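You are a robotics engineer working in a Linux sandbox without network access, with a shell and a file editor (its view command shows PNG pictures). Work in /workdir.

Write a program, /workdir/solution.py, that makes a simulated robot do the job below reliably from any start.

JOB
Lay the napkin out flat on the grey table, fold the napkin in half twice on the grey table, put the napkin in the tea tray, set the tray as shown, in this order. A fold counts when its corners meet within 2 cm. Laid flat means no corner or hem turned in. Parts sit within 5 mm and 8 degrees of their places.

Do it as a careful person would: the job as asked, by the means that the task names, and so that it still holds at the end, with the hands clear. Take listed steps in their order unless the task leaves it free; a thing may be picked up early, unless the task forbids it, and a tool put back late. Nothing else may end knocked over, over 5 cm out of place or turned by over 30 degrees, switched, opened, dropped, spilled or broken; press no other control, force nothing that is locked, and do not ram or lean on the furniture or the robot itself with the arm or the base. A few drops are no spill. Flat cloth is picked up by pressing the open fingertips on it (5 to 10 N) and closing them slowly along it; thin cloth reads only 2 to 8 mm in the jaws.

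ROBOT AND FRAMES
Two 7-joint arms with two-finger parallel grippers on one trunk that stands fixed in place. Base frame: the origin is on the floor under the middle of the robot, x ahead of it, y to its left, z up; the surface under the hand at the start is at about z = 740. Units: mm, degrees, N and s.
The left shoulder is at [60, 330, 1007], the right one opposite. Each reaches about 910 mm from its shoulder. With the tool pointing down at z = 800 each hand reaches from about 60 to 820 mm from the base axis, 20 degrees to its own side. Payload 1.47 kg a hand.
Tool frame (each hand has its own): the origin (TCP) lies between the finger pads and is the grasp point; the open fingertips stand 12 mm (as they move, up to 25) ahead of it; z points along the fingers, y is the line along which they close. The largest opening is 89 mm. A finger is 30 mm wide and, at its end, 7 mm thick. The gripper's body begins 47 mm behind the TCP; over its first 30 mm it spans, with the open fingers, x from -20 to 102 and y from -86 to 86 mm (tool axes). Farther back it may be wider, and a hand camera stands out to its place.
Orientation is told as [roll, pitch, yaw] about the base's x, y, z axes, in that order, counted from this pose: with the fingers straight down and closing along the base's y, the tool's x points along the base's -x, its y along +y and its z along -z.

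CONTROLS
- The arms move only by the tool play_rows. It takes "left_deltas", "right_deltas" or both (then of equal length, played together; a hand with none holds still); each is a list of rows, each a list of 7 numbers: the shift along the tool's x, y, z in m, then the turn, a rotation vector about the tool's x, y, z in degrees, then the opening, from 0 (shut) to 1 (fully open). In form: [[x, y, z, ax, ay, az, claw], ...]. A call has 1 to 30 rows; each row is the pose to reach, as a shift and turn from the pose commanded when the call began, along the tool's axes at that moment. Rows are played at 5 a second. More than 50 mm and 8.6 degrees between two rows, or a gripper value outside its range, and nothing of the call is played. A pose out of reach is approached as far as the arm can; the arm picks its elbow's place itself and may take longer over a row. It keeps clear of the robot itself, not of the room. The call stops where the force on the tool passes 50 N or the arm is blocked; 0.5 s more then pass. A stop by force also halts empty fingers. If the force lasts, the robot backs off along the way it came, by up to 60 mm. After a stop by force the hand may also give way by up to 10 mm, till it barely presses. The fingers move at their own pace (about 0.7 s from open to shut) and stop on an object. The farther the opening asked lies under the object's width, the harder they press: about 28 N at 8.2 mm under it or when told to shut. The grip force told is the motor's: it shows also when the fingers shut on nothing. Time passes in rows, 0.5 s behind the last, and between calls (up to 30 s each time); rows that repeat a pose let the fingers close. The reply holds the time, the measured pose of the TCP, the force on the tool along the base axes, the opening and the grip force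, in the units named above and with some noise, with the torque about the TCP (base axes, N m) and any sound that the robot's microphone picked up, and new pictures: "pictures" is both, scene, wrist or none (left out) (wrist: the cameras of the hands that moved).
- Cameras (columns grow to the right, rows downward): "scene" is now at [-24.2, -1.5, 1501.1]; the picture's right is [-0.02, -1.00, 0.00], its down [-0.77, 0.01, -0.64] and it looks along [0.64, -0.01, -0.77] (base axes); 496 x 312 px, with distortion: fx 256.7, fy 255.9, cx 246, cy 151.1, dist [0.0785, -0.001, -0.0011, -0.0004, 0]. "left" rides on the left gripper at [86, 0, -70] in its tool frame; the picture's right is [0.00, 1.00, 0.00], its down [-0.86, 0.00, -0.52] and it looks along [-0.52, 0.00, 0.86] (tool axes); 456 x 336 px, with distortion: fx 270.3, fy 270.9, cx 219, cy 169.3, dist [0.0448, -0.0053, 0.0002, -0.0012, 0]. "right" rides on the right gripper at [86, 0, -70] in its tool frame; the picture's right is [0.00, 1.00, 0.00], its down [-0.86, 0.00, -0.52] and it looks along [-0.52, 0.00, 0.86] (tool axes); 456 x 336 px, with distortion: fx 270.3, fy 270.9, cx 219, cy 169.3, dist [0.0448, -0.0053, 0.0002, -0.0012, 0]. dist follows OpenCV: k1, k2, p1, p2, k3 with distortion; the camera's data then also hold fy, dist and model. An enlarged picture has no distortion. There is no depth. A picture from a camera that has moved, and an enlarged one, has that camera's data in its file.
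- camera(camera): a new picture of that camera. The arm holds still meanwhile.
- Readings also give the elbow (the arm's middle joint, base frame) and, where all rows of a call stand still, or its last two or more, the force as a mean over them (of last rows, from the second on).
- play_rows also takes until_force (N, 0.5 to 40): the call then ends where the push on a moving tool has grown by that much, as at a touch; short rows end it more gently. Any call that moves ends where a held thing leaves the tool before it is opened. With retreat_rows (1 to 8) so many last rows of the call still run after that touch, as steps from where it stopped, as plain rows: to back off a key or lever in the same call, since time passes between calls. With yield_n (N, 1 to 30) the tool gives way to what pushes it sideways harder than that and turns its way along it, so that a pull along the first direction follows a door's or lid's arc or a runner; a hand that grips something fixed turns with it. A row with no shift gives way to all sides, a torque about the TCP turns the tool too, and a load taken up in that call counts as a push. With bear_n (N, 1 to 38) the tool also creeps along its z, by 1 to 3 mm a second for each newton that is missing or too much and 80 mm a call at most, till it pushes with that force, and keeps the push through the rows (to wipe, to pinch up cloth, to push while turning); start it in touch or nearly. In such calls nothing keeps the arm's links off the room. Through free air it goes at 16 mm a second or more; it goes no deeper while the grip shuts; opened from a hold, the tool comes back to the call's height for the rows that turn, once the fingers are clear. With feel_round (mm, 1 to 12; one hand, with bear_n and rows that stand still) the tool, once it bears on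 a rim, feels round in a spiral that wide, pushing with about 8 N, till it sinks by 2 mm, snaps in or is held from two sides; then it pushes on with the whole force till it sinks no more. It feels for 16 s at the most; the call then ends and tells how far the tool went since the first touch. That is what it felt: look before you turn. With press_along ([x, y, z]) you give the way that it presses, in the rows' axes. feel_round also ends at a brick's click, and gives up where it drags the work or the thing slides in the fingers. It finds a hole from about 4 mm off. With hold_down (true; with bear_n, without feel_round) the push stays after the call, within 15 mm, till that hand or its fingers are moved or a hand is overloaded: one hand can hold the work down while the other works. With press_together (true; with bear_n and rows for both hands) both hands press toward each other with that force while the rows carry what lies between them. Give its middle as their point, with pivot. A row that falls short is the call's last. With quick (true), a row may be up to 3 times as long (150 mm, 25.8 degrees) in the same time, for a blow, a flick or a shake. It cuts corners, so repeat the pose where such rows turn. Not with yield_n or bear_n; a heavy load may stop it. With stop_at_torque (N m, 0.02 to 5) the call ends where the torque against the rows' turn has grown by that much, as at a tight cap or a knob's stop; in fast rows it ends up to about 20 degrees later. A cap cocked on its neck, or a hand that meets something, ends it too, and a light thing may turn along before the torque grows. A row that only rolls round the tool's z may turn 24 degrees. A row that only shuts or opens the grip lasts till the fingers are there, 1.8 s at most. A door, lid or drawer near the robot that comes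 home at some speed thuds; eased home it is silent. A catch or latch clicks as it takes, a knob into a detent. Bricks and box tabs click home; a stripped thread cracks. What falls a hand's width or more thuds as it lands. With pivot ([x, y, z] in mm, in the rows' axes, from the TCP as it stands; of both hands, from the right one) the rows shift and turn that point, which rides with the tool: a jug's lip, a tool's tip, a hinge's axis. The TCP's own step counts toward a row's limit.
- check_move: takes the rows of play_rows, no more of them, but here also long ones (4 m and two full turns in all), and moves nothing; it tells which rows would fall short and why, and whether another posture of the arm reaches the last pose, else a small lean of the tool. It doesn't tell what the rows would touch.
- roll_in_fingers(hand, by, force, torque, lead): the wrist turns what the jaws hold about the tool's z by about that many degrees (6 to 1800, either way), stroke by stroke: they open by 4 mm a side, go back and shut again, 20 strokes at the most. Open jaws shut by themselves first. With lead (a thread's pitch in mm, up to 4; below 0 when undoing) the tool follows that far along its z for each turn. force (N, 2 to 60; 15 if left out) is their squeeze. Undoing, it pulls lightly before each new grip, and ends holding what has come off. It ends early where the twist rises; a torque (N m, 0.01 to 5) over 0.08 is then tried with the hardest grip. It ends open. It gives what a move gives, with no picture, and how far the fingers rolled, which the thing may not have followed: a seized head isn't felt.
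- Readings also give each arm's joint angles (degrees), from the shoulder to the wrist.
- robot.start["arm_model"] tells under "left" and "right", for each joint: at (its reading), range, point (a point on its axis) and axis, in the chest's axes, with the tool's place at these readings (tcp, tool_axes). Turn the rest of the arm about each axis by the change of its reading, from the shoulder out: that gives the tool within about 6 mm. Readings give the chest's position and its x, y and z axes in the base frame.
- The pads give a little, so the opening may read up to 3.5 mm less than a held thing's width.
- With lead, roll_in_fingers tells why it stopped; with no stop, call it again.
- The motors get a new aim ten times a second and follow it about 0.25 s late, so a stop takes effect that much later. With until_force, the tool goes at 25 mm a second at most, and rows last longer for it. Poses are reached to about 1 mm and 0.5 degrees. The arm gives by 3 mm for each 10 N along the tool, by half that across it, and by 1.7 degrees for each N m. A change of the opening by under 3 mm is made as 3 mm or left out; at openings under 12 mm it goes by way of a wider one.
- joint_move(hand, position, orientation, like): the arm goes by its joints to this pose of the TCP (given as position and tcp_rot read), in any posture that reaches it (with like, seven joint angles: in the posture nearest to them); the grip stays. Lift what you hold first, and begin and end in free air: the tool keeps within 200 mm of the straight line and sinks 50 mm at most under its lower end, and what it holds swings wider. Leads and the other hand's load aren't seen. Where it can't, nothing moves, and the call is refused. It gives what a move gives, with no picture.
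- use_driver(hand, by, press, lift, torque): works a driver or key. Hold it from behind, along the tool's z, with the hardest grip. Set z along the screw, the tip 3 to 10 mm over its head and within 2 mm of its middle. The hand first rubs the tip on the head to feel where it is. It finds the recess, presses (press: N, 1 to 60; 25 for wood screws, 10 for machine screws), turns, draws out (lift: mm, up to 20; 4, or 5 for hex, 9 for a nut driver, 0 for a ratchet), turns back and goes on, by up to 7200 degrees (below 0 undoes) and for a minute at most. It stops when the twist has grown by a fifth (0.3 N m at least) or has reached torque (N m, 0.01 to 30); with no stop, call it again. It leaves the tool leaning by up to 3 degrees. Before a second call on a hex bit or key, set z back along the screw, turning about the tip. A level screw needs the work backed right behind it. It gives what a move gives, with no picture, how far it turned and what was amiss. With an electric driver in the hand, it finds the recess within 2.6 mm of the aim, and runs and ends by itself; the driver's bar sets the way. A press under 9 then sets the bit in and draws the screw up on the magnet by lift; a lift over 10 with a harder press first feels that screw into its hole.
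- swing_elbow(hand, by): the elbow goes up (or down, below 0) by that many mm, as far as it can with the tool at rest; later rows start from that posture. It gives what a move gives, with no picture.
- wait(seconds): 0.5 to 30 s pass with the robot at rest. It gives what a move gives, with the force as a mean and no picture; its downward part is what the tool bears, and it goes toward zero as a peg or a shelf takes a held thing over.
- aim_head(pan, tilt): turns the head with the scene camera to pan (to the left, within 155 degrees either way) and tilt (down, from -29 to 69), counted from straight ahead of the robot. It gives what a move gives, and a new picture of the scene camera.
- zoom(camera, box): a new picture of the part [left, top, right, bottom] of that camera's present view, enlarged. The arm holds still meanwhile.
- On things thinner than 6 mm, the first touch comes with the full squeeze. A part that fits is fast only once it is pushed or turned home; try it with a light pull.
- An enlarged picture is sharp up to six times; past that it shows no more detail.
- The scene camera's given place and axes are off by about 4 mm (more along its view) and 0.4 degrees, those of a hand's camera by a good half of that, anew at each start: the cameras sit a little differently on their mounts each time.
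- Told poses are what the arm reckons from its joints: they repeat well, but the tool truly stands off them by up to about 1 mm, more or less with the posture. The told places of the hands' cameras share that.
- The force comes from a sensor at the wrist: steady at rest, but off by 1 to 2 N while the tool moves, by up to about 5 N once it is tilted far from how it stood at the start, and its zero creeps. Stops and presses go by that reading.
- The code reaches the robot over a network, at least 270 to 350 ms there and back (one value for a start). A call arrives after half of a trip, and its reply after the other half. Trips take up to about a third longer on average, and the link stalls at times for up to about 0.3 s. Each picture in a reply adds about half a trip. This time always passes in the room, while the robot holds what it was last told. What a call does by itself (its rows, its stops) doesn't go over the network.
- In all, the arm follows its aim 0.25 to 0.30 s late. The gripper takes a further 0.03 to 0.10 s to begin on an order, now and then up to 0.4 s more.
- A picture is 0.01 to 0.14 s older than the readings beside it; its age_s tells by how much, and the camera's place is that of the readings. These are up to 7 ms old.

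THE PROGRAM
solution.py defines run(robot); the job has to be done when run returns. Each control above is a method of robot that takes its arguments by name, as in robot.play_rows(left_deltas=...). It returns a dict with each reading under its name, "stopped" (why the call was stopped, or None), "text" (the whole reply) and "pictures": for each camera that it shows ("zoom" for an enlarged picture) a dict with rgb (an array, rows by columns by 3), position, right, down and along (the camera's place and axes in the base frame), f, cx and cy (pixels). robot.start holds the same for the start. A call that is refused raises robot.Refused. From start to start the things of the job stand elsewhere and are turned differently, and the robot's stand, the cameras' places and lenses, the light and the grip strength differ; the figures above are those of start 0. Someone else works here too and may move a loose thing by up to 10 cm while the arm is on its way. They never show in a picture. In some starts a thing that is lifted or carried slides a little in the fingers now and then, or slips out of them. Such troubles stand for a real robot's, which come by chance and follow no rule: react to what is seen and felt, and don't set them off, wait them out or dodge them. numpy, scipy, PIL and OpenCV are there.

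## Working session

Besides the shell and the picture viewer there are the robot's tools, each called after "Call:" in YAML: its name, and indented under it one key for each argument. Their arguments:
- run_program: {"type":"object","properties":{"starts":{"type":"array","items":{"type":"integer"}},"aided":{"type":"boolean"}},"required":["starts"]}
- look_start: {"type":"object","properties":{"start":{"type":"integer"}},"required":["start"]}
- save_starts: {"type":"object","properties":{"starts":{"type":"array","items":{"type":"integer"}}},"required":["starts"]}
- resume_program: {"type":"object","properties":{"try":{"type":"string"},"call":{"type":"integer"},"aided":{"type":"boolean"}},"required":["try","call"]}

Start 0 reads:
time: 0.0
left_position: [453.6, 222.2, 1073.0]
left_tcp_rot: [0.1, 0.0, 0.0]
left_ft_force: [0.0, 0.0, 0.0]
left_torque: [0.0, 0.0, 0.0]
left_gripper_width: 88.8
left_grip_force: 0.0
left_joint angles: [65.7, -19.6, -42.2, 113.5, -13.3, 81.5, -152.8]
left_elbow: [66.9, 400.9, 1296.2]
right_position: [434.5, -160.4, 1065.7]
right_tcp_rot: [0.0, -0.1, 0.0]
right_ft_force: [0.0, 0.0, 0.0]
right_torque: [0.0, 0.0, 0.0]
right_gripper_width: 88.8
right_grip_force: 0.1
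right_joint angles: [85.3, -23.1, -50.2, 114.1, -17.8, 81.5, -139.8]
right_elbow: [94.0, -417.0, 1290.1]
chest position: [-0.0, -0.1, 1007.0]
chest axes: [[1.0, 0.0004, 0.0], [-0.0004, 1.0, 0.0], [0.0, 0.0, 1.0]]
head pan, tilt: [-1.1, 50.0]
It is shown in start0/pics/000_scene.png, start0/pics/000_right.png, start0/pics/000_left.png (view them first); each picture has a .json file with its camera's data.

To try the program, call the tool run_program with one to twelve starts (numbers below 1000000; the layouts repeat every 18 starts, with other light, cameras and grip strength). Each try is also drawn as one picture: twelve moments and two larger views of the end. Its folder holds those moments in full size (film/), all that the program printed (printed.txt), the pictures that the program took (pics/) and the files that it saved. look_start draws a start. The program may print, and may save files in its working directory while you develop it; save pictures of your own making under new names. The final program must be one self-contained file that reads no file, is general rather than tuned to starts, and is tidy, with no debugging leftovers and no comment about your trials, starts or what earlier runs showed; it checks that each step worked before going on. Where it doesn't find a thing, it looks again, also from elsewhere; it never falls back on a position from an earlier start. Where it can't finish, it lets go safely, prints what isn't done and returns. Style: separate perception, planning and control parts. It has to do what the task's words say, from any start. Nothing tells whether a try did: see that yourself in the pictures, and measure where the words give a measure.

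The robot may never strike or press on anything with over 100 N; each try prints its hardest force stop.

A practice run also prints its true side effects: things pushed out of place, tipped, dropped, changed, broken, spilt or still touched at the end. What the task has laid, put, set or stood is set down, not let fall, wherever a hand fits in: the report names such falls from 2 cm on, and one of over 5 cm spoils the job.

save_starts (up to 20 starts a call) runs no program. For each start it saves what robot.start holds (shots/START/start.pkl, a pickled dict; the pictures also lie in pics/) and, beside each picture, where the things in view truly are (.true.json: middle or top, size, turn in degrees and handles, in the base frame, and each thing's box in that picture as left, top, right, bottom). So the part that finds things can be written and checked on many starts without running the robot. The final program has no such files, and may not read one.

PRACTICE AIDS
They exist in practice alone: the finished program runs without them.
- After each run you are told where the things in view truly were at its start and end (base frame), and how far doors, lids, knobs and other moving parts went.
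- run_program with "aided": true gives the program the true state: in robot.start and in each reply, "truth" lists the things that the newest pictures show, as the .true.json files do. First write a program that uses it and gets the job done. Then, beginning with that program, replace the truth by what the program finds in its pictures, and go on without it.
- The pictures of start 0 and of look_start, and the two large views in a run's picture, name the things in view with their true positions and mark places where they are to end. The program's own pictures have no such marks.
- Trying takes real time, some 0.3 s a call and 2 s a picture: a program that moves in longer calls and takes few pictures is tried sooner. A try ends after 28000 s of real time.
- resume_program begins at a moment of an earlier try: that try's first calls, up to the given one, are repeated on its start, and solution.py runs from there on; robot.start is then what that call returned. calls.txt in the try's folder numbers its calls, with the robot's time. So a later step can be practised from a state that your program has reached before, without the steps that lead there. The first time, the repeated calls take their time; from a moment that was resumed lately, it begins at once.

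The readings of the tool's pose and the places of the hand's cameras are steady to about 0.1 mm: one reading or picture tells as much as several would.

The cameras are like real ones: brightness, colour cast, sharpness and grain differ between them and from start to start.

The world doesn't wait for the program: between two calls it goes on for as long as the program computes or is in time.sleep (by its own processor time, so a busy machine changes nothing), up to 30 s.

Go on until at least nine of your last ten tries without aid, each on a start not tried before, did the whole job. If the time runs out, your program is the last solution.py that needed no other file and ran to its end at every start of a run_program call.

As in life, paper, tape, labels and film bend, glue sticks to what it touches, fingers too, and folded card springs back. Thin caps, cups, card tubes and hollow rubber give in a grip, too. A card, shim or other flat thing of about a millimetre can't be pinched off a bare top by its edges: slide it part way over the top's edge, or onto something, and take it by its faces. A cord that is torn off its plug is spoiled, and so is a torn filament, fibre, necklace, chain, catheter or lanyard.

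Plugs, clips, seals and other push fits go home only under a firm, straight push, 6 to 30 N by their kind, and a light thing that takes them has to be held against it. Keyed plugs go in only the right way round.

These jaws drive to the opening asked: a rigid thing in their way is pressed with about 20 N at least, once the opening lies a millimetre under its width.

```bash
cd /workdir; ls -laR . | head -60; cat start0/pics/*.json; nproc; free -g; python3 -c "import cv2, scipy, numpy; print(cv2.__version__, scipy.__version__, numpy.__version__)"
```

```text
.:
total 16
drwxr-xr-x  4 agent agent 4096 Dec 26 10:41 .
drwxr-xr-x 22 root  root  4096 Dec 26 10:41 ..
drwxr-xr-x  2 agent agent 4096 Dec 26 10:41 pics
drwxr-xr-x  3 agent agent 4096 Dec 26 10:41 start0

./pics:
total 8
drwxr-xr-x 2 agent agent 4096 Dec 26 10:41 .
drwxr-xr-x 4 agent agent 4096 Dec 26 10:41 ..

./start0:
total 12
drwxr-xr-x 3 agent agent 4096 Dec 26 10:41 .
drwxr-xr-x 4 agent agent 4096 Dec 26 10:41 ..
drwxr-xr-x 2 agent agent 4096 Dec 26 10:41 pics

./start0/pics:
total 604
drwxr-xr-x 2 agent agent   4096 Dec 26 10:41 .
drwxr-xr-x 3 agent agent   4096 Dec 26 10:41 ..
-rw-r--r-- 1 agent agent    273 Jan  1  1970 000_left.json
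-rw-r--r-- 1 agent agent 185529 Jan  1  1970 000_left.png
-rw-r--r-- 1 agent agent    273 Jan  1  1970 000_right.json
-rw-r--r-- 1 agent agent 201928 Jan  1  1970 000_right.png
-rw-r--r-- 1 agent agent    275 Jan  1  1970 000_scene.json
-rw-r--r-- 1 agent agent 204743 Jan  1  1970 000_scene.png
{"position": [367.6, 221.8, 1143.4], "right": [-0.0006, 1.0, 0.0016], "down": [0.8559, -0.0004, 0.5171], "along": [0.5171, 0.0017, -0.8559], "f": 270.3, "cx": 219.0, "cy": 169.3, "fy": 270.9, "dist": [0.0448, -0.0053, 0.0002, -0.0012, 0], "model": "radial", "age_s": 0.035}{"position": [347.4, -160.3, 1136.8], "right": [-0.0002, 1.0, -0.0003], "down": [0.8553, 0.0003, 0.518], "along": [0.518, -0.0002, -0.8553], "f": 270.3, "cx": 219.0, "cy": 169.3, "fy": 270.9, "dist": [0.0448, -0.0053, 0.0002, -0.0012, 0], "model": "radial", "age_s": 0.037}{"position": [-24.2, -1.5, 1501.1], "right": [-0.0186, -0.9998, 0.0], "down": [-0.7661, 0.0142, -0.6426], "along": [0.6425, -0.0119, -0.7662], "f": 256.7, "cx": 246.0, "cy": 151.1, "fy": 255.9, "dist": [0.0785, -0.001, -0.0011, -0.0004, 0], "model": "radial", "age_s": 0.045}2
               total        used        free      shared  buff/cache   available
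Mem:               3           0           3           0           0           3
Swap:              0           0           0
4.12.0 1.16.1 2.3.5
```

View /workdir/start0/pics/000_scene.png

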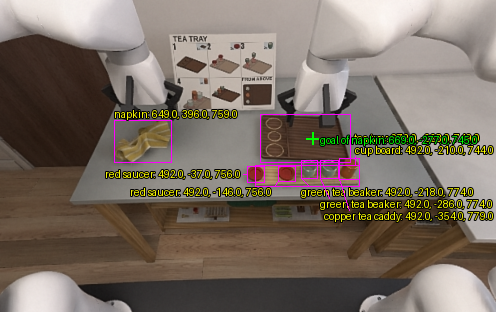

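View /workdir/start0/pics/000_right.png

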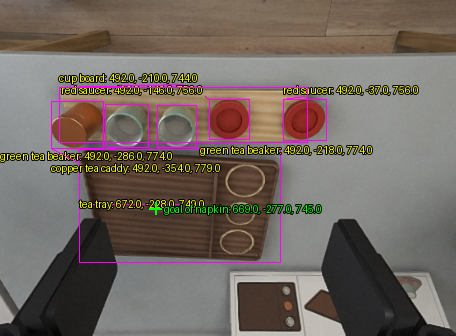

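View /workdir/start0/pics/000_left.png

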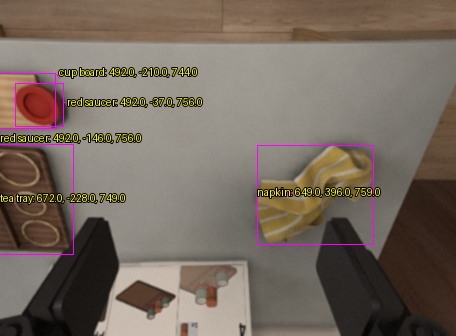

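Call:
save_starts:
  starts: [0,1,2,3,4,5,6,7,8,9,10,11,12,13,14,15,16,17]

```text
shots/0: start.pkl, pics/000_scene.true.json, pics/000_right.true.json, pics/000_left.true.json
shots/1: start.pkl, pics/000_scene.true.json, pics/000_right.true.json, pics/000_left.true.json
shots/2: start.pkl, pics/000_scene.true.json, pics/000_right.true.json, pics/000_left.true.json
shots/3: start.pkl, pics/000_scene.true.json, pics/000_right.true.json, pics/000_left.true.json
shots/4: start.pkl, pics/000_scene.true.json, pics/000_right.true.json, pics/000_left.true.json
shots/5: start.pkl, pics/000_scene.true.json, pics/000_right.true.json, pics/000_left.true.json
shots/6: start.pkl, pics/000_scene.true.json, pics/000_right.true.json, pics/000_left.true.json
shots/7: start.pkl, pics/000_scene.true.json, pics/000_right.true.json, pics/000_left.true.json
shots/8: start.pkl, pics/000_scene.true.json, pics/000_right.true.json, pics/000_left.true.json
shots/9: start.pkl, pics/000_scene.true.json, pics/000_right.true.json, pics/000_left.true.json
shots/10: start.pkl, pics/000_scene.true.json, pics/000_right.true.json, pics/000_left.true.json
shots/11: start.pkl, pics/000_scene.true.json, pics/000_right.true.json, pics/000_left.true.json
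shots/12: start.pkl, pics/000_scene.true.json, pics/000_right.true.json, pics/000_left.true.json
shots/13: start.pkl, pics/000_scene.true.json, pics/000_right.true.json, pics/000_left.true.json
shots/14: start.pkl, pics/000_scene.true.json, pics/000_right.true.json, pics/000_left.true.json
shots/15: start.pkl, pics/000_scene.true.json, pics/000_right.true.json, pics/000_left.true.json
shots/16: start.pkl, pics/000_scene.true.json, pics/000_right.true.json, pics/000_left.true.json
shots/17: start.pkl, pics/000_scene.true.json, pics/000_right.true.json, pics/000_left.true.json
```

Call:
look_start:
  start: 1

```text
time: 0.0
left_position: [457.9, 67.5, 1030.6]
left_tcp_rot: [0.0, 0.0, 0.0]
left_ft_force: [0.0, 0.0, 0.0]
left_torque: [0.0, 0.0, 0.0]
left_gripper_width: 88.8
left_grip_force: 0.1
left_joint angles: [29.1, -0.4, 4.3, 106.9, 0.0, 73.5, -146.6]
left_elbow: [101.9, 301.9, 1299.9]
right_position: [481.9, -325.3, 1013.9]
right_tcp_rot: [0.0, 0.0, 0.1]
right_ft_force: [0.0, 0.0, 0.0]
right_torque: [0.0, 0.0, 0.0]
right_gripper_width: 88.8
right_grip_force: 0.2
right_joint angles: [72.7, -26.0, -61.4, 119.5, -23.6, 74.9, -159.6]
right_elbow: [73.0, -445.1, 1281.2]
chest position: [-0.0, -0.1, 1006.9]
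chest axes: [[1.0, 0.0004, 0.0], [-0.0004, 1.0, 0.0], [0.0, 0.0, 1.0]]
head pan, tilt: [-9.9, 52.5]
pictures: runs/002_start1/pics/000_scene.png, runs/002_start1/pics/000_right.png, runs/002_start1/pics/000_left.png
```

```bash
cd /workdir; ls -R shots/0; cat shots/0/pics/000_scene.true.json; echo; python3 -c "
import pickle
d=pickle.load(open('shots/0/start.pkl','rb'))
for k,v in d.items():
    if k=='pictures':
        for c,p in v.items(): print(c,{a:(b if a!='rgb' else b.shape) for a,b in p.items()})
    else: print(k,':',v)
"
```

```text
shots/0:
pics
start.pkl

shots/0/pics:
000_left.json
000_left.png
000_left.true.json
000_right.json
000_right.png
000_right.true.json
000_scene.json
000_scene.png
000_scene.true.json
{"time_s": 0.0, "things": [{"name": "napkin", "centre": [649.0, 396.0, 759.0], "corners": [[561.0, 403.0, 747.0], [667.0, 293.0, 750.0], [771.0, 357.0, 750.0], [635.0, 484.0, 752.0]], "top_z": 799.0, "own_corners": [[604.0, 395.0, 742.0], [635.0, 484.0, 752.0], [712.0, 349.0, 785.0], [630.0, 299.0, 741.0]], "lies_open": 0.28, "box": [114, 120, 171, 162]}, {"name": "grey table", "top": [750.0, -35.0, 740.0], "size": [1190.0, 670.0], "yaw": 90.0}, {"name": "tea tray", "top": [669.0, -277.0, 745.0], "size": [208.0, 218.0], "yaw": -94.0}, {"name": "tea tray", "centre": [672.0, -228.0, 749.0], "size": [320.0, 230.0, 18.0], "yaw": -94.0, "tilt": 0, "foot_top_z": [740.0, 758.0], "box": [260, 114, 350, 162]}, {"name": "red saucer", "centre": [492.0, -37.0, 756.0], "size": [58.0, 58.0, 14.0], "yaw": -118.0, "tilt": 0, "foot_top_z": [749.0, 762.0], "box": [247, 166, 264, 182]}, {"name": "green tea beaker", "centre": [492.0, -218.0, 774.0], "size": [49.0, 48.0, 50.0], "yaw": -90.0, "tilt": 0, "foot_top_z": [749.0, 799.0], "box": [301, 160, 317, 178]}, {"name": "red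 saucer", "centre": [492.0, -146.0, 756.0], "size": [58.0, 58.0, 14.0], "yaw": -90.0, "tilt": 0, "foot_top_z": [749.0, 762.0], "box": [278, 166, 295, 181]}, {"name": "green tea beaker", "centre": [492.0, -286.0, 774.0], "size": [49.0, 48.0, 50.0], "yaw": -90.0, "tilt": 0, "foot_top_z": [749.0, 799.0], "box": [320, 160, 338, 178]}, {"name": "copper tea caddy", "centre": [492.0, -354.0, 779.0], "size": [44.0, 44.0, 60.0], "yaw": -90.0, "tilt": 0, "foot_top_z": [749.0, 809.0], "box": [339, 158, 359, 179]}, {"name": "cup board", "centre": [492.0, -210.0, 744.0], "size": [350.0, 80.0, 9.0], "yaw": -90.0, "tilt": 0, "foot_top_z": [740.0, 749.0], "box": [255, 165, 359, 186]}]}
stopped : None
text : time: 0.0
left_position: [453.6, 222.2, 1073.0]
left_tcp_rot: [0.1, 0.0, 0.0]
left_ft_force: [0.0, 0.0, 0.0]
left_torque: [0.0, 0.0, 0.0]
left_gripper_width: 88.8
left_grip_force: 0.0
left_joint angles: [65.7, -19.6, -42.2, 113.5, -13.3, 81.5, -152.8]
left_elbow: [66.9, 400.9, 1296.2]
right_position: [434.5, -160.4, 1065.7]
right_tcp_rot: [0.0, -0.1, 0.0]
right_ft_force: [0.0, 0.0, 0.0]
right_torque: [0.0, 0.0, 0.0]
right_gripper_width: 88.8
right_grip_force: 0.1
right_joint angles: [85.3, -23.1, -50.2, 114.1, -17.8, 81.5, -139.8]
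right_elbow: [94.0, -417.0, 1290.1]
chest position: [-0.0, -0.1, 1007.0]
chest axes: [[1.0, 0.0004, 0.0], [-0.0004, 1.0, 0.0], [0.0, 0.0, 1.0]]
head pan, tilt: [-1.1, 50.0]
time : 0.0
left_position : [453.6, 222.2, 1073.0]
left_tcp_rot : [0.1, 0.0, 0.0]
left_ft_force : [0.0, 0.0, 0.0]
left_torque : [0.0, 0.0, 0.0]
left_gripper_width : 88.8
left_grip_force : 0.0
left_joint angles : [65.7, -19.6, -42.2, 113.5, -13.3, 81.5, -152.8]
left_elbow : [66.9, 400.9, 1296.2]
right_position : [434.5, -160.4, 1065.7]
right_tcp_rot : [0.0, -0.1, 0.0]
right_ft_force : [0.0, 0.0, 0.0]
right_torque : [0.0, 0.0, 0.0]
right_gripper_width : 88.8
right_grip_force : 0.1
right_joint angles : [85.3, -23.1, -50.2, 114.1, -17.8, 81.5, -139.8]
right_elbow : [94.0, -417.0, 1290.1]
chest position : [-0.0, -0.1, 1007.0]
chest axes : [[1.0, 0.0004, 0.0], [-0.0004, 1.0, 0.0], [0.0, 0.0, 1.0]]
head pan, tilt : [-1.1, 50.0]
scene {'position': array([-2.4200e+01, -1.5000e+00,  1.5011e+03]), 'right': array([-0.0186, -0.9998,  0.    ]), 'down': array([-0.7661,  0.0142, -0.6426]), 'along': array([ 0.6425, -0.0119, -0.7662]), 'f': 256.7, 'cx': 246.0, 'cy': 151.1, 'fy': 255.9, 'dist': array([ 0.0785, -0.001 , -0.0011, -0.0004,  0.    ]), 'model': 'radial', 'age_s': 0.045, 'rgb': (312, 496, 3)}
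right {'position': array([ 347.4, -160.3, 1136.8]), 'right': array([-2.e-04,  1.e+00, -3.e-04]), 'down': array([8.553e-01, 3.000e-04, 5.180e-01]), 'along': array([ 5.180e-01, -2.000e-04, -8.553e-01]), 'f': 270.3, 'cx': 219.0, 'cy': 169.3, 'fy': 270.9, 'dist': array([ 0.0448, -0.0053,  0.0002, -0.0012,  0.    ]), 'model': 'radial', 'age_s': 0.037, 'rgb': (336, 456, 3)}
left {'position': array([ 367.6,  221.8, 1143.4]), 'right': array([-6.0e-04,  1.0e+00,  1.6e-03]), 'down': array([ 8.559e-01, -4.000e-04,  5.171e-01]), 'along': array([ 0.5171,  0.0017, -0.8559]), 'f': 270.3, 'cx': 219.0, 'cy': 169.3, 'fy': 270.9, 'dist': array([ 0.0448, -0.0053,  0.0002, -0.0012,  0.    ]), 'model': 'radial', 'age_s': 0.035, 'rgb': (336, 456, 3)}
arm_model : {'left': {'at': [65.75, -19.58, -42.23, 113.52, -13.25, 81.5, -152.81], 'range': [[-175.0, 175.0], [-116.0, 118.0], [-175.0, 175.0], [-3.0, 181.0], [-175.0, 175.0], [-95.0, 178.0], [-175.0, 175.0]], 'point': [[60.0, 330.0, 0.0], [60.0, 330.0, 0.0], [19.7, 419.5, 276.1], [66.9, 400.6, 289.1], [386.2, 256.3, 312.9], [386.2, 256.3, 312.9], [453.8, 221.7, 215.8]], 'axis': [[0.0, 0.0, -1.0], [0.9118, 0.4107, 0.0], [0.1376, -0.3055, -0.9422], [0.4151, 0.8815, -0.2252], [-0.8795, 0.4521, 0.1484], [0.4574, 0.8893, 0.0015], [-0.0002, -0.0016, 1.0]], 'slides': [False, False, False, False, False, False, False], 'tcp': [453.8, 222.0, 66.0], 'tool_axes': [[-1.0, 0.0004, -0.0002], [0.0004, 1.0, 0.0016], [0.0002, 0.0016, -1.0]]}, 'right': {'at': [85.31, -23.07, -50.23, 114.13, -17.79, 81.48, -139.83], 'range': [[-175.0, 175.0], [-116.0, 118.0], [-175.0, 175.0], [-3.0, 181.0], [-175.0, 175.0], [-95.0, 178.0], [-175.0, 175.0]], 'point': [[60.0, -330.0, 0.0], [60.0, -330.0, 0.0], [50.6, -444.4, 269.6], [93.4, -417.0, 282.7], [375.9, -209.6, 305.3], [375.9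, -209.6, 305.3], [434.1, -160.6, 208.3]], 'axis': [[0.0, 0.0, 1.0], [-0.9966, 0.0818, 0.0], [-0.0321, -0.3906, 0.92], [-0.5797, 0.7571, 0.3013], [0.7562, 0.6376, -0.1474], [-0.6447, 0.7644, -0.0011], [0.0013, -0.0003, -1.0]], 'slides': [False, False, False, False, False, False, False], 'tcp': [434.3, -160.7, 58.5], 'tool_axes': [[-1.0, 0.0005, -0.0013], [0.0005, 1.0, -0.0003], [0.0013, -0.0003, -1.0]]}}
```

```bash
cd /workdir; mkdir -p tmp; python3 -c "
import pickle,cv2,numpy as np
ims=[]
for i in range(18):
    d=pickle.load(open(f'shots/{i}/start.pkl','rb'))
    im=d['pictures']['scene']['rgb'][:,:,::-1].copy()
    im=cv2.resize(im,(496,312))
    cv2.putText(im,str(i),(5,25),0,0.9,(0,255,255),2)
    ims.append(im)
for k in range(2):
    g=np.vstack([np.hstack(ims[k*9+r*3:k*9+r*3+3]) for r in range(3)])
    cv2.imwrite(f'tmp/sc{k}.png',g)
"
```

```text
(no output)
```

View /workdir/tmp/sc0.png

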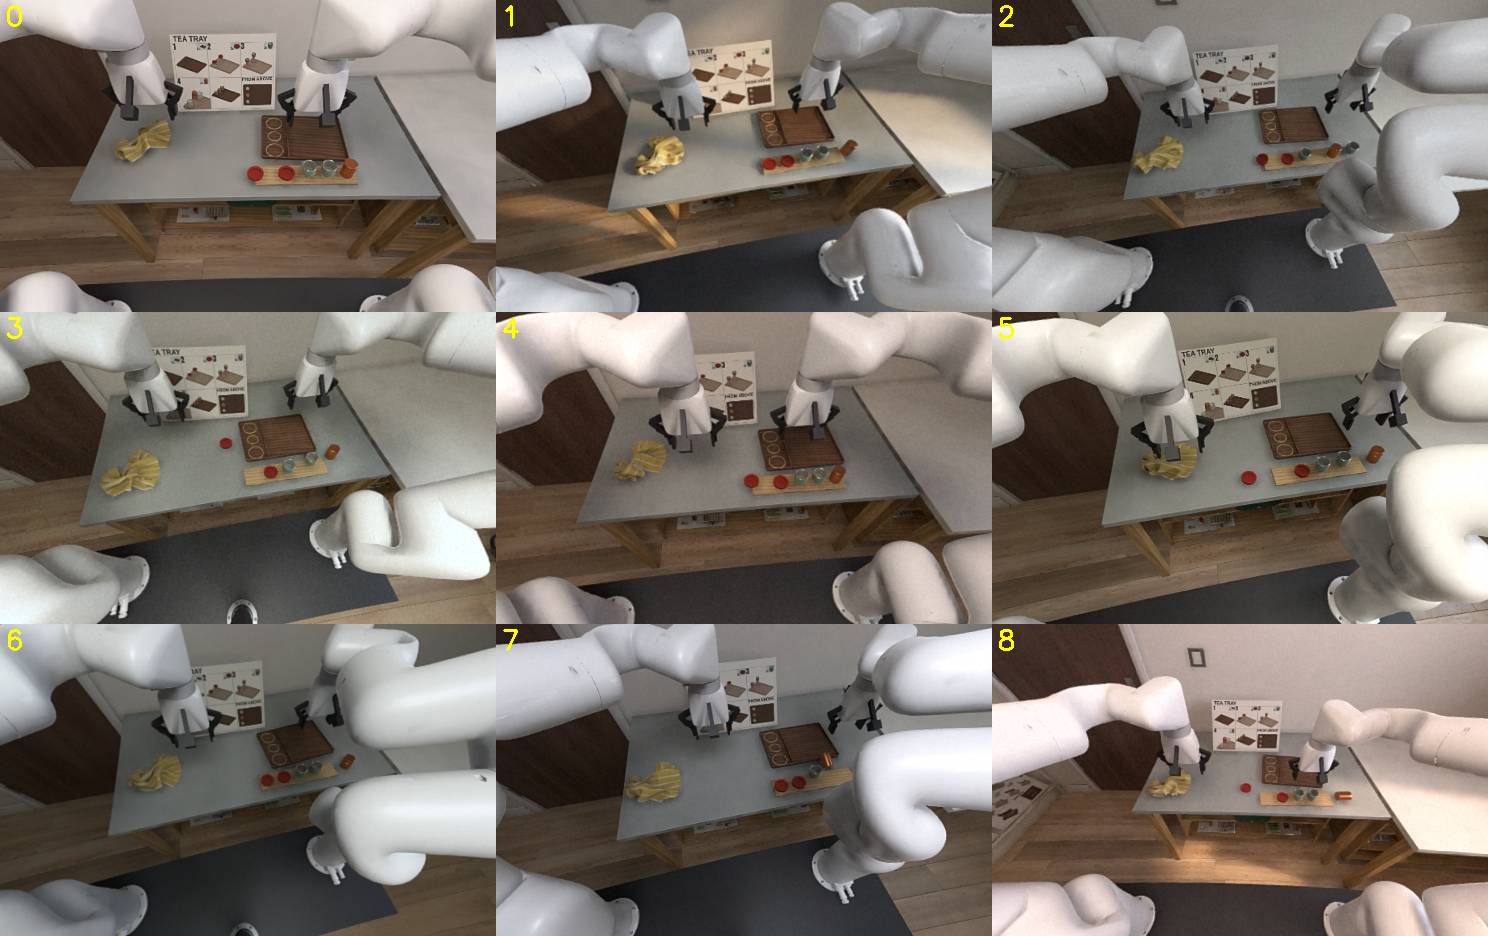

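View /workdir/tmp/sc1.png

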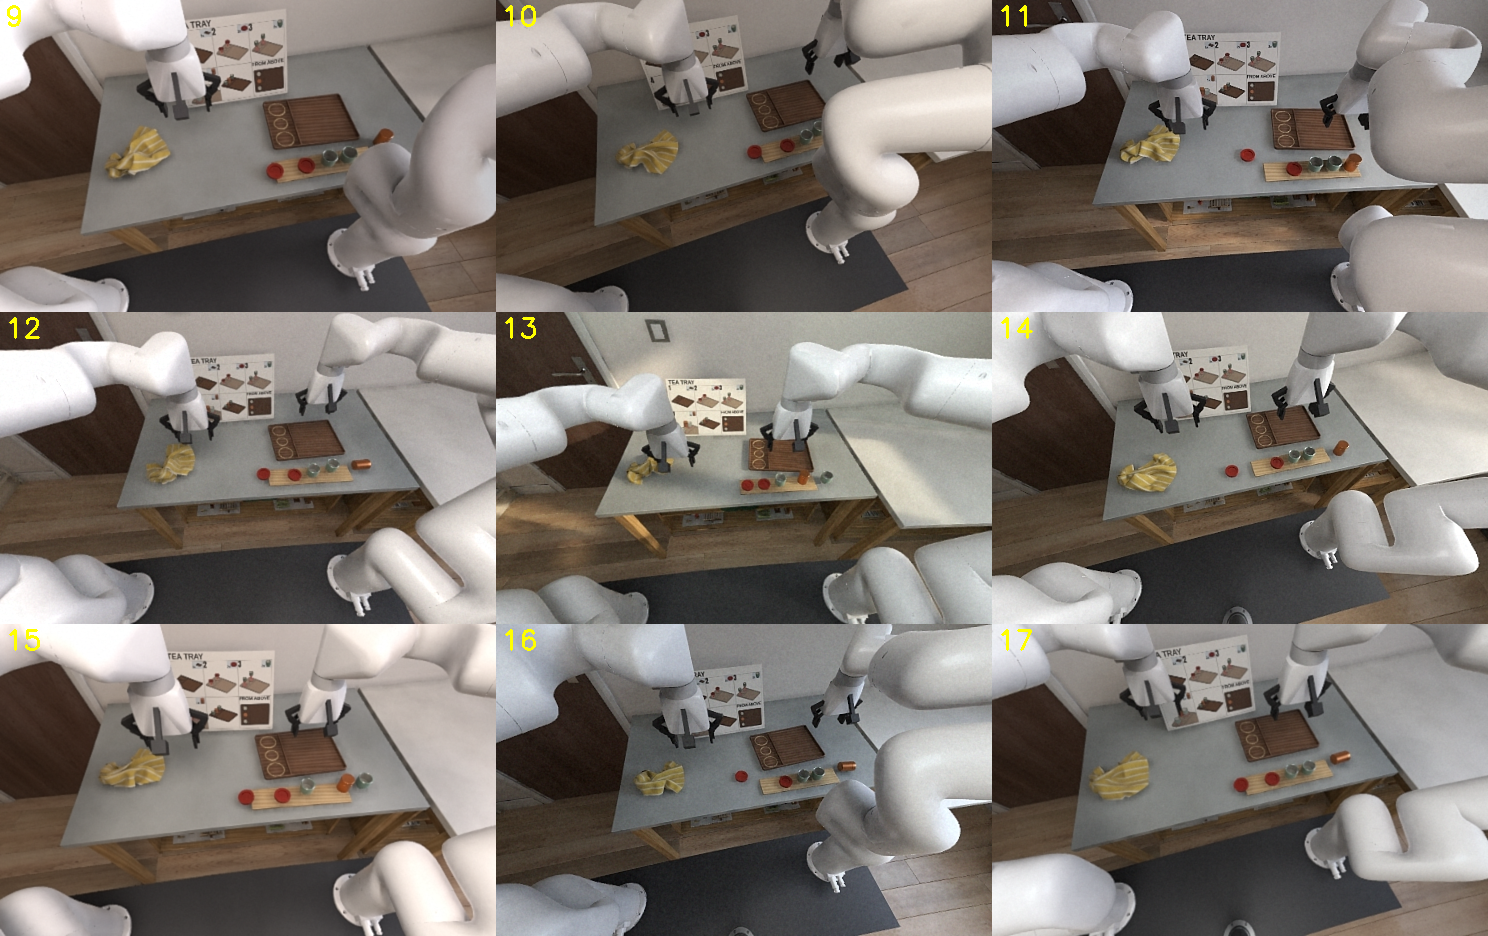

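```bash
cd /workdir; python3 -c "
import json,pickle
for i in range(18):
    d=pickle.load(open(f'shots/{i}/start.pkl','rb'))
    print('---',i, d['left_position'],d['right_position'],d['head pan, tilt'],d['pictures']['scene']['position'],d['pictures']['scene']['f'],d['pictures']['scene']['rgb'].shape,d['pictures']['left']['f'],d['pictures']['left']['rgb'].shape)
    seen=set()
    for c in ['scene','left','right']:
      t=json.load(open(f'shots/{i}/pics/000_{c}.true.json'))
      for th in t['things']:
        th.pop('box',None)
        s=json.dumps(th)
        if s in seen: continue
        seen.add(s)
        if th['name']=='napkin': print('  napkin',th['centre'],th['top_z'],th['lies_open'])
        else: print('  ',th['name'][:12],*[ (v if k!='size' or th['name'] in('grey table',) else '') for k,v in th.items() if k not in('name','foot_top_z')])
" | sed 's/\.0//g'
```

```text
--- 0 [453.6, 222.2, 1073] [434.5, -160.4, 1065.7] [-1.1, 50] [-2.4200e+01 -1.5000e+00  1.5011e+03] 256.7 (312, 496, 3) 270.3 (336, 456, 3)
  napkin [649, 396, 759] 799 0.28
   grey table [750, -35, 740] [1190, 670] 90
   tea tray [669, -277, 745]  -94
   tea tray [672, -228, 749]  -94 0
   red saucer [492, -37, 756]  -118 0
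   green tea be [492, -218, 774]  -90 0
   red saucer [492, -146, 756]  -90 0
   green tea be [492, -286, 774]  -90 0
   copper tea c [492, -354, 779]  -90 0
   cup board [492, -210, 744]  -90 0
--- 1 [457.9, 67.5, 1030.6] [481.9, -325.3, 1013.9] [-9.9, 52.5] [ -27.8  -12.9 1497.7] 215.1 (312, 496, 3) 270.3 (336, 456, 3)
  napkin [562, 254, 758] 792 0.33
   grey table [700, -185, 740] [1190, 670] 90
   tea tray [642, -423, 745]  -92
   tea tray [644, -373, 749]  -92 0
   red saucer [444, -207, 756]  -89 0
   green tea be [446, -354, 774]  -89 0
   red saucer [445, -282, 756]  -89 0
   green tea be [447, -422, 774]  -89 0
   copper tea c [456, -545, 774]  178 14
   cup board [446, -346, 744]  -89 0
--- 2 [455.4, 85.3, 1005.1] [456.2, -468.1, 985.5] [-8.3, 56.1] [ -31.2  -10.4 1493.2] 188.7 (312, 496, 3) 270.3 (336, 456, 3)
  napkin [491, 306, 759] 801 0.34
   grey table [650, -185, 740] [1190, 670] 90
   tea tray [599, -429, 745]  -93
   tea tray [602, -379, 749]  -93 0
   red saucer [407, -182, 755]  -28 20
   green tea be [392, -368, 774]  -90 0
   red saucer [392, -296, 756]  -90 0
   green tea be [401, -592, 765]  -126 0
   copper tea c [392, -504, 779]  -90 0
   cup board [392, -360, 744]  -90 0
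--- 3 [440.7, 141.9, 1028.7] [453.1, -309.9, 1011.1] [-10.4, 58.7] [ -34.3  -12.5 1490.1] 200.5 (312, 496, 3) 270.3 (336, 456, 3)
  napkin [423, 373, 759] 798 0.33
   grey table [600, -85, 740] [1190, 670] 90
   tea tray [528, -315, 745]  -90
   tea tray [528, -265, 749]  -90 0
   red saucer [530, -32, 747]  -64 0
   green tea be [342, -268, 774]  -90 0
   red saucer [342, -196, 756]  -90 0
   green tea be [360, -370, 774]  72 0
   copper tea c [386, -475, 770]  126 0
   cup board [342, -260, 744]  -90 0
   tea tray lea [793, 39, 873]  -94 0
--- 4 [383.6, 77.8, 1071.9] [416.1, -202.9, 1046.9] [-5.3, 52.4] [ -26.8   -6.9 1498. ] 231.6 (312, 496, 3) 270.3 (336, 456, 3)
  napkin [588, 355, 759] 800 0.32
   grey table [700, -85, 740] [1190, 670] 90
   tea tray [625, -358, 745]  -88
   tea tray [624, -308, 749]  -88 0
   red saucer [458, -86, 756]  -73 0
   green tea be [442, -268, 774]  -90 0
   red saucer [442, -196, 756]  -90 0
   green tea be [442, -336, 774]  -90 0
   copper tea c [442, -404, 779]  -90 0
   cup board [442, -260, 744]  -90 0
--- 5 [387.4, 56, 1073.1] [446.1, -453.6, 1021.5] [-10.2, 50.6] [ -26.   -13.6 1500.4] 247.5 (312, 496, 3) 270.3 (336, 456, 3)
  napkin [630, 164, 759] 804 0.33
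   grey table [750, -235, 740] [1190, 670] 90
   tea tray [684, -475, 745]  -91
   tea tray [685, -425, 749]  -91 0
   red saucer [502, -143, 747]  -31 0
   green tea be [492, -418, 774]  -90 0
   red saucer [492, -346, 756]  -90 0
   green tea be [503, -503, 774]  -147 0
   copper tea c [510, -636, 770]  136 0
   cup board [492, -410, 744]  -90 0
--- 6 [390.6, 28.5, 1078.7] [418.1, -366.8, 1031] [-13.2, 56.8] [ -33.   -16.3 1492.4] 199.4 (312, 496, 3) 270.3 (336, 456, 3)
  napkin [536, 261, 757] 794 0.34
   grey table [650, -185, 740] [1190, 670] 90
   tea tray [582, -463, 745]  -85
   tea tray [578, -413, 749]  -85 0
   red saucer [392, -220, 756]  -90 0
   green tea be [392, -368, 774]  -90 0
   red saucer [392, -296, 756]  -90 0
   green tea be [392, -436, 774]  -90 0
   copper tea c [395, -589, 770]  39 0
   cup board [392, -360, 744]  -90 0
--- 7 [462.2, -27.3, 1041] [435.9, -469.8, 996.2] [-12.7, 54.5] [ -30.4  -16.2 1495.2] 210.3 (312, 496, 3) 270.3 (336, 456, 3)
  napkin [511, 256, 761] 809 0.33
   grey table [650, -235, 740] [1190, 670] 90
   tea tray [607, -469, 745]  -90
   tea tray [607, -419, 749]  -90 0
   red saucer [392, -270, 756]  -90 0
   green tea be [415, -419, 774]  -19 0
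   red saucer [392, -346, 756]  -90 0
   green tea be [417, -639, 765]  -41 0
   copper tea c [469, -495, 771]  71 66
   cup board [392, -410, 744]  -90 0
--- 8 [425.8, 180.8, 1061.4] [472.4, -254.1, 989.9] [1.2, 46.5] [ -21.1    1.6 1506. ] 185.5 (312, 496, 3) 270.3 (336, 456, 3)
  napkin [606, 389, 758] 797 0.33
   grey table [800, -85, 740] [1190, 670] 90
   tea tray [740, -330, 745]  -95
   tea tray [744, -280, 749]  -95 0
   red saucer [606, -27, 747]  66 0
   green tea be [542, -281, 774]  -89 0
   red saucer [542, -209, 756]  -89 0
   green tea be [543, -349, 774]  -89 0
   copper tea c [557, -503, 762]  -177 90
   cup board [542, -273, 744]  -89 0
--- 9 [388.8, 43, 1063.3] [257.2, -677.8, 985.8] [-10.8, 57.1] [ -32.7  -13.3 1492. ] 251.3 (312, 496, 3) 270.3 (336, 456, 3)
  napkin [492, 276, 756] 800 0.33
   grey table [600, -185, 740] [1190, 670] 90
   tea tray [535, -421, 745]  -93
   tea tray [538, -371, 749]  -93 0
   red saucer [341, -187, 756]  -21 0
   green tea be [342, -368, 774]  -90 0
   red saucer [342, -296, 756]  -90 0
   green tea be [342, -436, 774]  -90 0
   copper tea c [391, -586, 770]  116 0
   cup board [342, -360, 744]  -90 0
--- 10 [461.9, -29.1, 1006] [463, -443.1, 1047.5] [-17.8, 57.2] [ -35.   -21.6 1491.9] 224.7 (312, 496, 3) 270.3 (336, 456, 3)
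  napkin [531, 195, 758] 797 0.34
   grey table [650, -235, 740] [1190, 670] 90
   tea tray [604, -490, 745]  -90
   tea tray [605, -440, 749]  -90 0
   red saucer [407, -214, 752]  100 11
   green tea be [392, -418, 774]  -90 0
   red saucer [392, -346, 756]  -90 0
   green tea be [415, -486, 774]  -94 0
   copper tea c [430, -632, 770]  -152 0
   cup board [392, -410, 744]  -90 0
   tea tray lea [849, -95, 873]  -90 0
--- 11 [450.3, 106.5, 1014.3] [421.3, -327.7, 1029.6] [-3.6, 52.6] [ -26.9   -4.7 1497.6] 235.3 (312, 496, 3) 270.3 (336, 456, 3)
  napkin [587, 320, 757] 797 0.35
   grey table [700, -135, 740] [1190, 670] 90
   tea tray [645, -408, 745]  -95
   tea tray [649, -358, 749]  -95 0
   red saucer [524, -80, 747]  177 0
   green tea be [442, -318, 774]  -90 0
   red saucer [442, -246, 756]  -90 0
   green tea be [442, -386, 774]  -90 0
   copper tea c [442, -454, 779]  -90 0
   cup board [442, -310, 744]  -90 0
--- 12 [446.4, 122.6, 1018.4] [561.9, -301.8, 998.1] [-4.4, 52.9] [ -27.2   -5.7 1497.3] 206.8 (312, 496, 3) 270.3 (336, 456, 3)
  napkin [532, 286, 757] 801 0.34
   grey table [700, -135, 740] [1190, 670] 90
   tea tray [653, -389, 745]  -87
   tea tray [651, -339, 749]  -87 0
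   red saucer [459, -116, 752]  26 12
   green tea be [442, -318, 774]  -90 0
   red saucer [442, -246, 756]  -90 0
   green tea be [461, -404, 774]  64 0
   copper tea c [470, -537, 762]  -178 90
   cup board [442, -310, 744]  -90 0
--- 13 [427.9, 176.7, 1009.6] [426.3, -180.1, 1063.2] [-4.6, 49.1] [ -23.6   -6.2 1502.4] 195.4 (312, 496, 3) 270.3 (336, 456, 3)
  napkin [653, 408, 758] 798 0.35
   grey table [750, -35, 740] [1190, 670] 90
   tea tray [678, -306, 745]  -97
   tea tray [684, -256, 749]  -97 0
   red saucer [492, -70, 756]  -90 0
   green tea be [492, -218, 774]  -90 0
   red saucer [492, -146, 756]  -90 0
   green tea be [499, -433, 765]  -7 0
   copper tea c [501, -327, 779]  18 0
   cup board [492, -210, 744]  -90 0
--- 14 [388.5, 51.7, 1085.3] [361.7, -287.6, 1082.6] [-13.5, 56.8] [ -33.1  -16.6 1492.3] 198 (312, 496, 3) 270.3 (336, 456, 3)
  napkin [464, 275, 757] 797 0.36
   grey table [650, -185, 740] [1190, 670] 90
   tea tray [601, -446, 745]  -92
   tea tray [603, -396, 749]  -92 0
   red saucer [402, -94, 747]  -62 0
   green tea be [392, -368, 774]  -90 0
   red saucer [392, -296, 756]  -90 0
   green tea be [392, -436, 774]  -90 0
   copper tea c [393, -591, 770]  34 0
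   cup board [392, -360, 744]  -90 0
--- 15 [377.3, 106, 1082] [457.8, -257.1, 1007.2] [-6.9, 54.2] [ -28.8   -8.8 1495.6] 242.6 (312, 496, 3) 270.3 (336, 456, 3)
  napkin [566, 354, 758] 797 0.33
   grey table [650, -85, 740] [1190, 670] 90
   tea tray [598, -349, 745]  -88
   tea tray [596, -299, 749]  -88 0
   red saucer [406, -66, 752]  90 13
   green tea be [408, -279, 774]  -156 0
   red saucer [396, -193, 756]  -91 0
   green tea be [416, -488, 765]  171 0
   copper tea c [408, -416, 779]  85 0
   cup board [395, -257, 744]  -91 0
--- 16 [389.1, 42.5, 1085.6] [468.2, -429.5, 1008.7] [-11, 55.4] [ -30.9  -13.8 1494. ] 195.3 (312, 496, 3) 270.3 (336, 456, 3)
  napkin [506, 260, 761] 803 0.3
   grey table [650, -185, 740] [1190, 670] 90
   tea tray [605, -416, 745]  -85
   tea tray [601, -366, 749]  -85 0
   red saucer [462, -110, 747]  64 0
   green tea be [392, -368, 774]  -90 0
   red saucer [392, -296, 756]  -90 0
   green tea be [392, -436, 774]  -90 0
   copper tea c [419, -591, 762]  -7 90
   cup board [392, -360, 744]  -90 0
--- 17 [507.5, 82.7, 1022.8] [376.1, -269.2, 1063.8] [-14.4, 59.2] [ -35.9  -17.  1489.4] 216.8 (312, 496, 3) 270.3 (336, 456, 3)
  napkin [499, 337, 754] 791 0.38
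   grey table [600, -135, 740] [1190, 670] 90
   tea tray [562, -386, 745]  -89
   tea tray [562, -336, 749]  -89 0
   red saucer [348, -123, 753]  -103 14
   green tea be [342, -318, 774]  -90 0
   red saucer [342, -246, 756]  -90 0
   green tea be [342, -386, 774]  -90 0
   copper tea c [367, -539, 762]  5 90
   cup board [342, -310, 744]  -90 0
   tea tray lea [813, -79, 873]  -86 0
```

```bash
cd /workdir; cat > solution.py <<'E'
import numpy as np
def run(robot):
    r=robot.zoom(camera='scene', box=[165,28,283,116])
    print({k:v for k,v in r['pictures']['zoom'].items() if k!='rgb'}, r['pictures']['zoom']['rgb'].shape)
    print(r['text'])
    robot.zoom(camera='scene', box=[236,70,280,112])
    robot.zoom(camera='scene', box=[200,70,244,112])
    robot.zoom(camera='scene', box=[170,70,214,112])
    robot.zoom(camera='left', box=[250,135,385,250])
    r=robot.zoom(camera='right', box=[0,0,456,336])
    print({k:v for k,v in r['pictures']['zoom'].items() if k!='rgb'}, r['pictures']['zoom']['rgb'].shape)
    robot.zoom(camera='right', box=[220,260,330,336])
    print(robot.start.get('truth'))
    print([m for m in dir(robot) if not m.startswith('_')])
E
```

```text
(no output)
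```

Call:
run_program:
  starts: [0]
  aided: true

```text
start 0: the program ran to its end; ended at 3 s after 7 calls; force stops 0; side effects: none; picture: runs/003_start0/film.png
truly, at the start (base frame, mm): napkin middle [649.0, 396.0, 759.0], its own corners [[604.0, 395.0, 742.0], [635.0, 484.0, 752.0], [712.0, 349.0, 785.0], [630.0, 299.0, 741.0]], 28% lying open; grey table top [750.0, -35.0, 740.0], turned 90.0 degrees; tea tray top [669.0, -277.0, 745.0], turned -94.0 degrees; tea tray middle [672.0, -228.0, 749.0], turned -94.0 degrees; red saucer middle [492.0, -37.0, 756.0], turned -118.0 degrees; green tea beaker middle [492.0, -218.0, 774.0], turned -90.0 degrees; red saucer middle [492.0, -146.0, 756.0], turned -90.0 degrees; green tea beaker middle [492.0, -286.0, 774.0], turned -90.0 degrees; copper tea caddy middle [492.0, -354.0, 779.0], turned -90.0 degrees; cup board middle [492.0, -210.0, 744.0], turned -90.0 degrees
truly, at the end (base frame, mm): napkin middle [649.0, 396.0, 759.0], its own corners [[604.0, 395.0, 742.0], [635.0, 484.0, 752.0], [712.0, 349.0, 785.0], [630.0, 299.0, 741.0]], 28% lying open; grey table top [750.0, -35.0, 740.0], turned 90.0 degrees; tea tray top [669.0, -277.0, 745.0], turned -94.0 degrees; tea tray middle [672.0, -228.0, 749.0], turned -94.0 degrees; red saucer middle [492.0, -37.0, 756.0], turned -118.0 degrees; green tea beaker middle [492.0, -218.0, 774.0], turned -90.0 degrees; red saucer middle [492.0, -146.0, 756.0], turned -90.0 degrees; green tea beaker middle [492.0, -286.0, 774.0], turned -90.0 degrees; copper tea caddy middle [492.0, -354.0, 779.0], turned -90.0 degrees; cup board middle [492.0, -210.0, 744.0], turned -90.0 degrees
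{'position': array([-2.4200e+01, -1.5000e+00,  1.5011e+03]), 'right': array([-0.019 , -0.9998,  0.    ]), 'down': array([-0.7661,  0.0145, -0.6426]), 'along': array([ 0.6425, -0.0122, -0.7662]), 'f': 927.1, 'cx': 326.2, 'cy': 437.2, 'age_s': 0.046} (312, 496, 3)
3.61 times; it has an f, cx and cy of its own
{'position': array([ 347.3, -160.4, 1136.8]), 'right': array([ 2.e-04,  1.e+00, -3.e-04]), 'down': array([0.8553, 0.    , 0.518 ]), 'along': array([ 5.180e-01, -4.000e-04, -8.553e-01]), 'f': 273.6, 'cx': 220.1, 'cy': 168.2, 'age_s': 0.031} (334, 456, 3)
[{'name': 'napkin', 'centre': [649.0, 396.0, 759.0], 'corners': [[561.0, 403.0, 747.0], [667.0, 293.0, 750.0], [771.0, 357.0, 750.0], [635.0, 484.0, 752.0]], 'top_z': 799.0, 'own_corners': [[604.0, 395.0, 742.0], [635.0, 484.0, 752.0], [712.0, 349.0, 785.0], [630.0, 299.0, 741.0]], 'lies_open': 0.28}, {'name': 'grey table', 'top': [750.0, -35.0, 740.0], 'size': [1190.0, 670.0], 'yaw': 90.0}, {'name': 'tea tray', 'top': [669.0, -277.0, 745.0], 'size': [208.0, 218.0], 'yaw': -94.0}, {'name': 'tea tray', 'centre': [672.0, -228.0, 749.0], 'size': [320.0, 230.0, 18.0], 'yaw': -94.0, 'tilt': 0, 'foot_top_z': [740.0, 758.0]}, {'name': 'red saucer', 'centre': [492.0, -37.0, 756.0], 'size': [58.0, 58.0, 14.0], 'yaw': -118.0, 'tilt': 0, 'foot_top_z': [749.0, 762.0]}, {'name': 'green tea beaker', 'centre': [492.0, -218.0, 774.0], 'size': [49.0, 48.0, 50.0], 'yaw': -90.0, 'tilt': 0, 'foot_top_z': [749.0, 799.0]}, {'name': 'red saucer', 'centre': [492.0, -146.0, 756.0], 'size': [58.0, 58.0, 14.0], 'yaw': -90.0, 'tilt': 0, 'foot_top_z': [749.0, 762.0]}, {'name': 'green tea beaker', 'centre': [492.0, -286.0, 774.0], 'size': [49.0, 48.0, 50.0], 'yaw': -90.0, 'tilt': 0, 'foot_top_z': [749.0, 799.0]}, {'name': 'copper tea caddy', 'centre':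 [492.0, -354.0, 779.0], 'size': [44.0, 44.0, 60.0], 'yaw': -90.0, 'tilt': 0, 'foot_top_z': [749.0, 809.0]}, {'name': 'cup board', 'centre': [492.0, -210.0, 744.0], 'size': [350.0, 80.0, 9.0], 'yaw': -90.0, 'tilt': 0, 'foot_top_z': [740.0, 749.0]}]
['Refused', 'start']
```

```bash
cd /workdir; ls -R runs/003_start0; cat runs/003_start0/calls.txt; python3 -c "
import cv2,glob,numpy as np
fs=sorted(glob.glob('runs/003_start0/pics/*zoom*.png'))
print(fs)
ims=[cv2.imread(f) for f in fs]
print([i.shape for i in ims])
cv2.imwrite('tmp/a.png',cv2.resize(ims[0],None,fx=2.5,fy=2.5,interpolation=cv2.INTER_CUBIC))
ims=[cv2.resize(i,(744,468),interpolation=cv2.INTER_CUBIC) for i in ims[1:]]
cv2.imwrite('tmp/b.png',np.vstack([np.hstack(ims[0:2]),np.hstack(ims[2:4]),np.hstack(ims[4:6])]))
"
```

```text
runs/003_start0:
calls.txt
film
film.png
pics
printed.txt
solution.py

runs/003_start0/film:
00_0s.png
01_0s.png
02_0s.png
03_0s.png
04_0s.png
05_0s.png
06_3s.png
07_3s.png
08_3s.png
09_3s.png
10_3s.png
11_3s.png

runs/003_start0/pics:
000_left.json
000_left.png
000_right.json
000_right.png
000_scene.json
000_scene.png
001_zoom.json
001_zoom.png
002_zoom.json
002_zoom.png
003_zoom.json
003_zoom.png
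004_zoom.json
004_zoom.png
005_zoom.json
005_zoom.png
006_zoom.json
006_zoom.png
007_zoom.json
007_zoom.png
1 0.2 s zoom
2 0.6 s zoom
3 1.1 s zoom
4 1.5 s zoom
5 2.0 s zoom
6 2.5 s zoom
7 2.9 s zoom
['runs/003_start0/pics/001_zoom.png', 'runs/003_start0/pics/002_zoom.png', 'runs/003_start0/pics/003_zoom.png', 'runs/003_start0/pics/004_zoom.png', 'runs/003_start0/pics/005_zoom.png', 'runs/003_start0/pics/006_zoom.png', 'runs/003_start0/pics/007_zoom.png']
[(312, 496, 3), (312, 496, 3), (312, 496, 3), (312, 496, 3), (334, 456, 3), (334, 456, 3), (334, 456, 3)]
```

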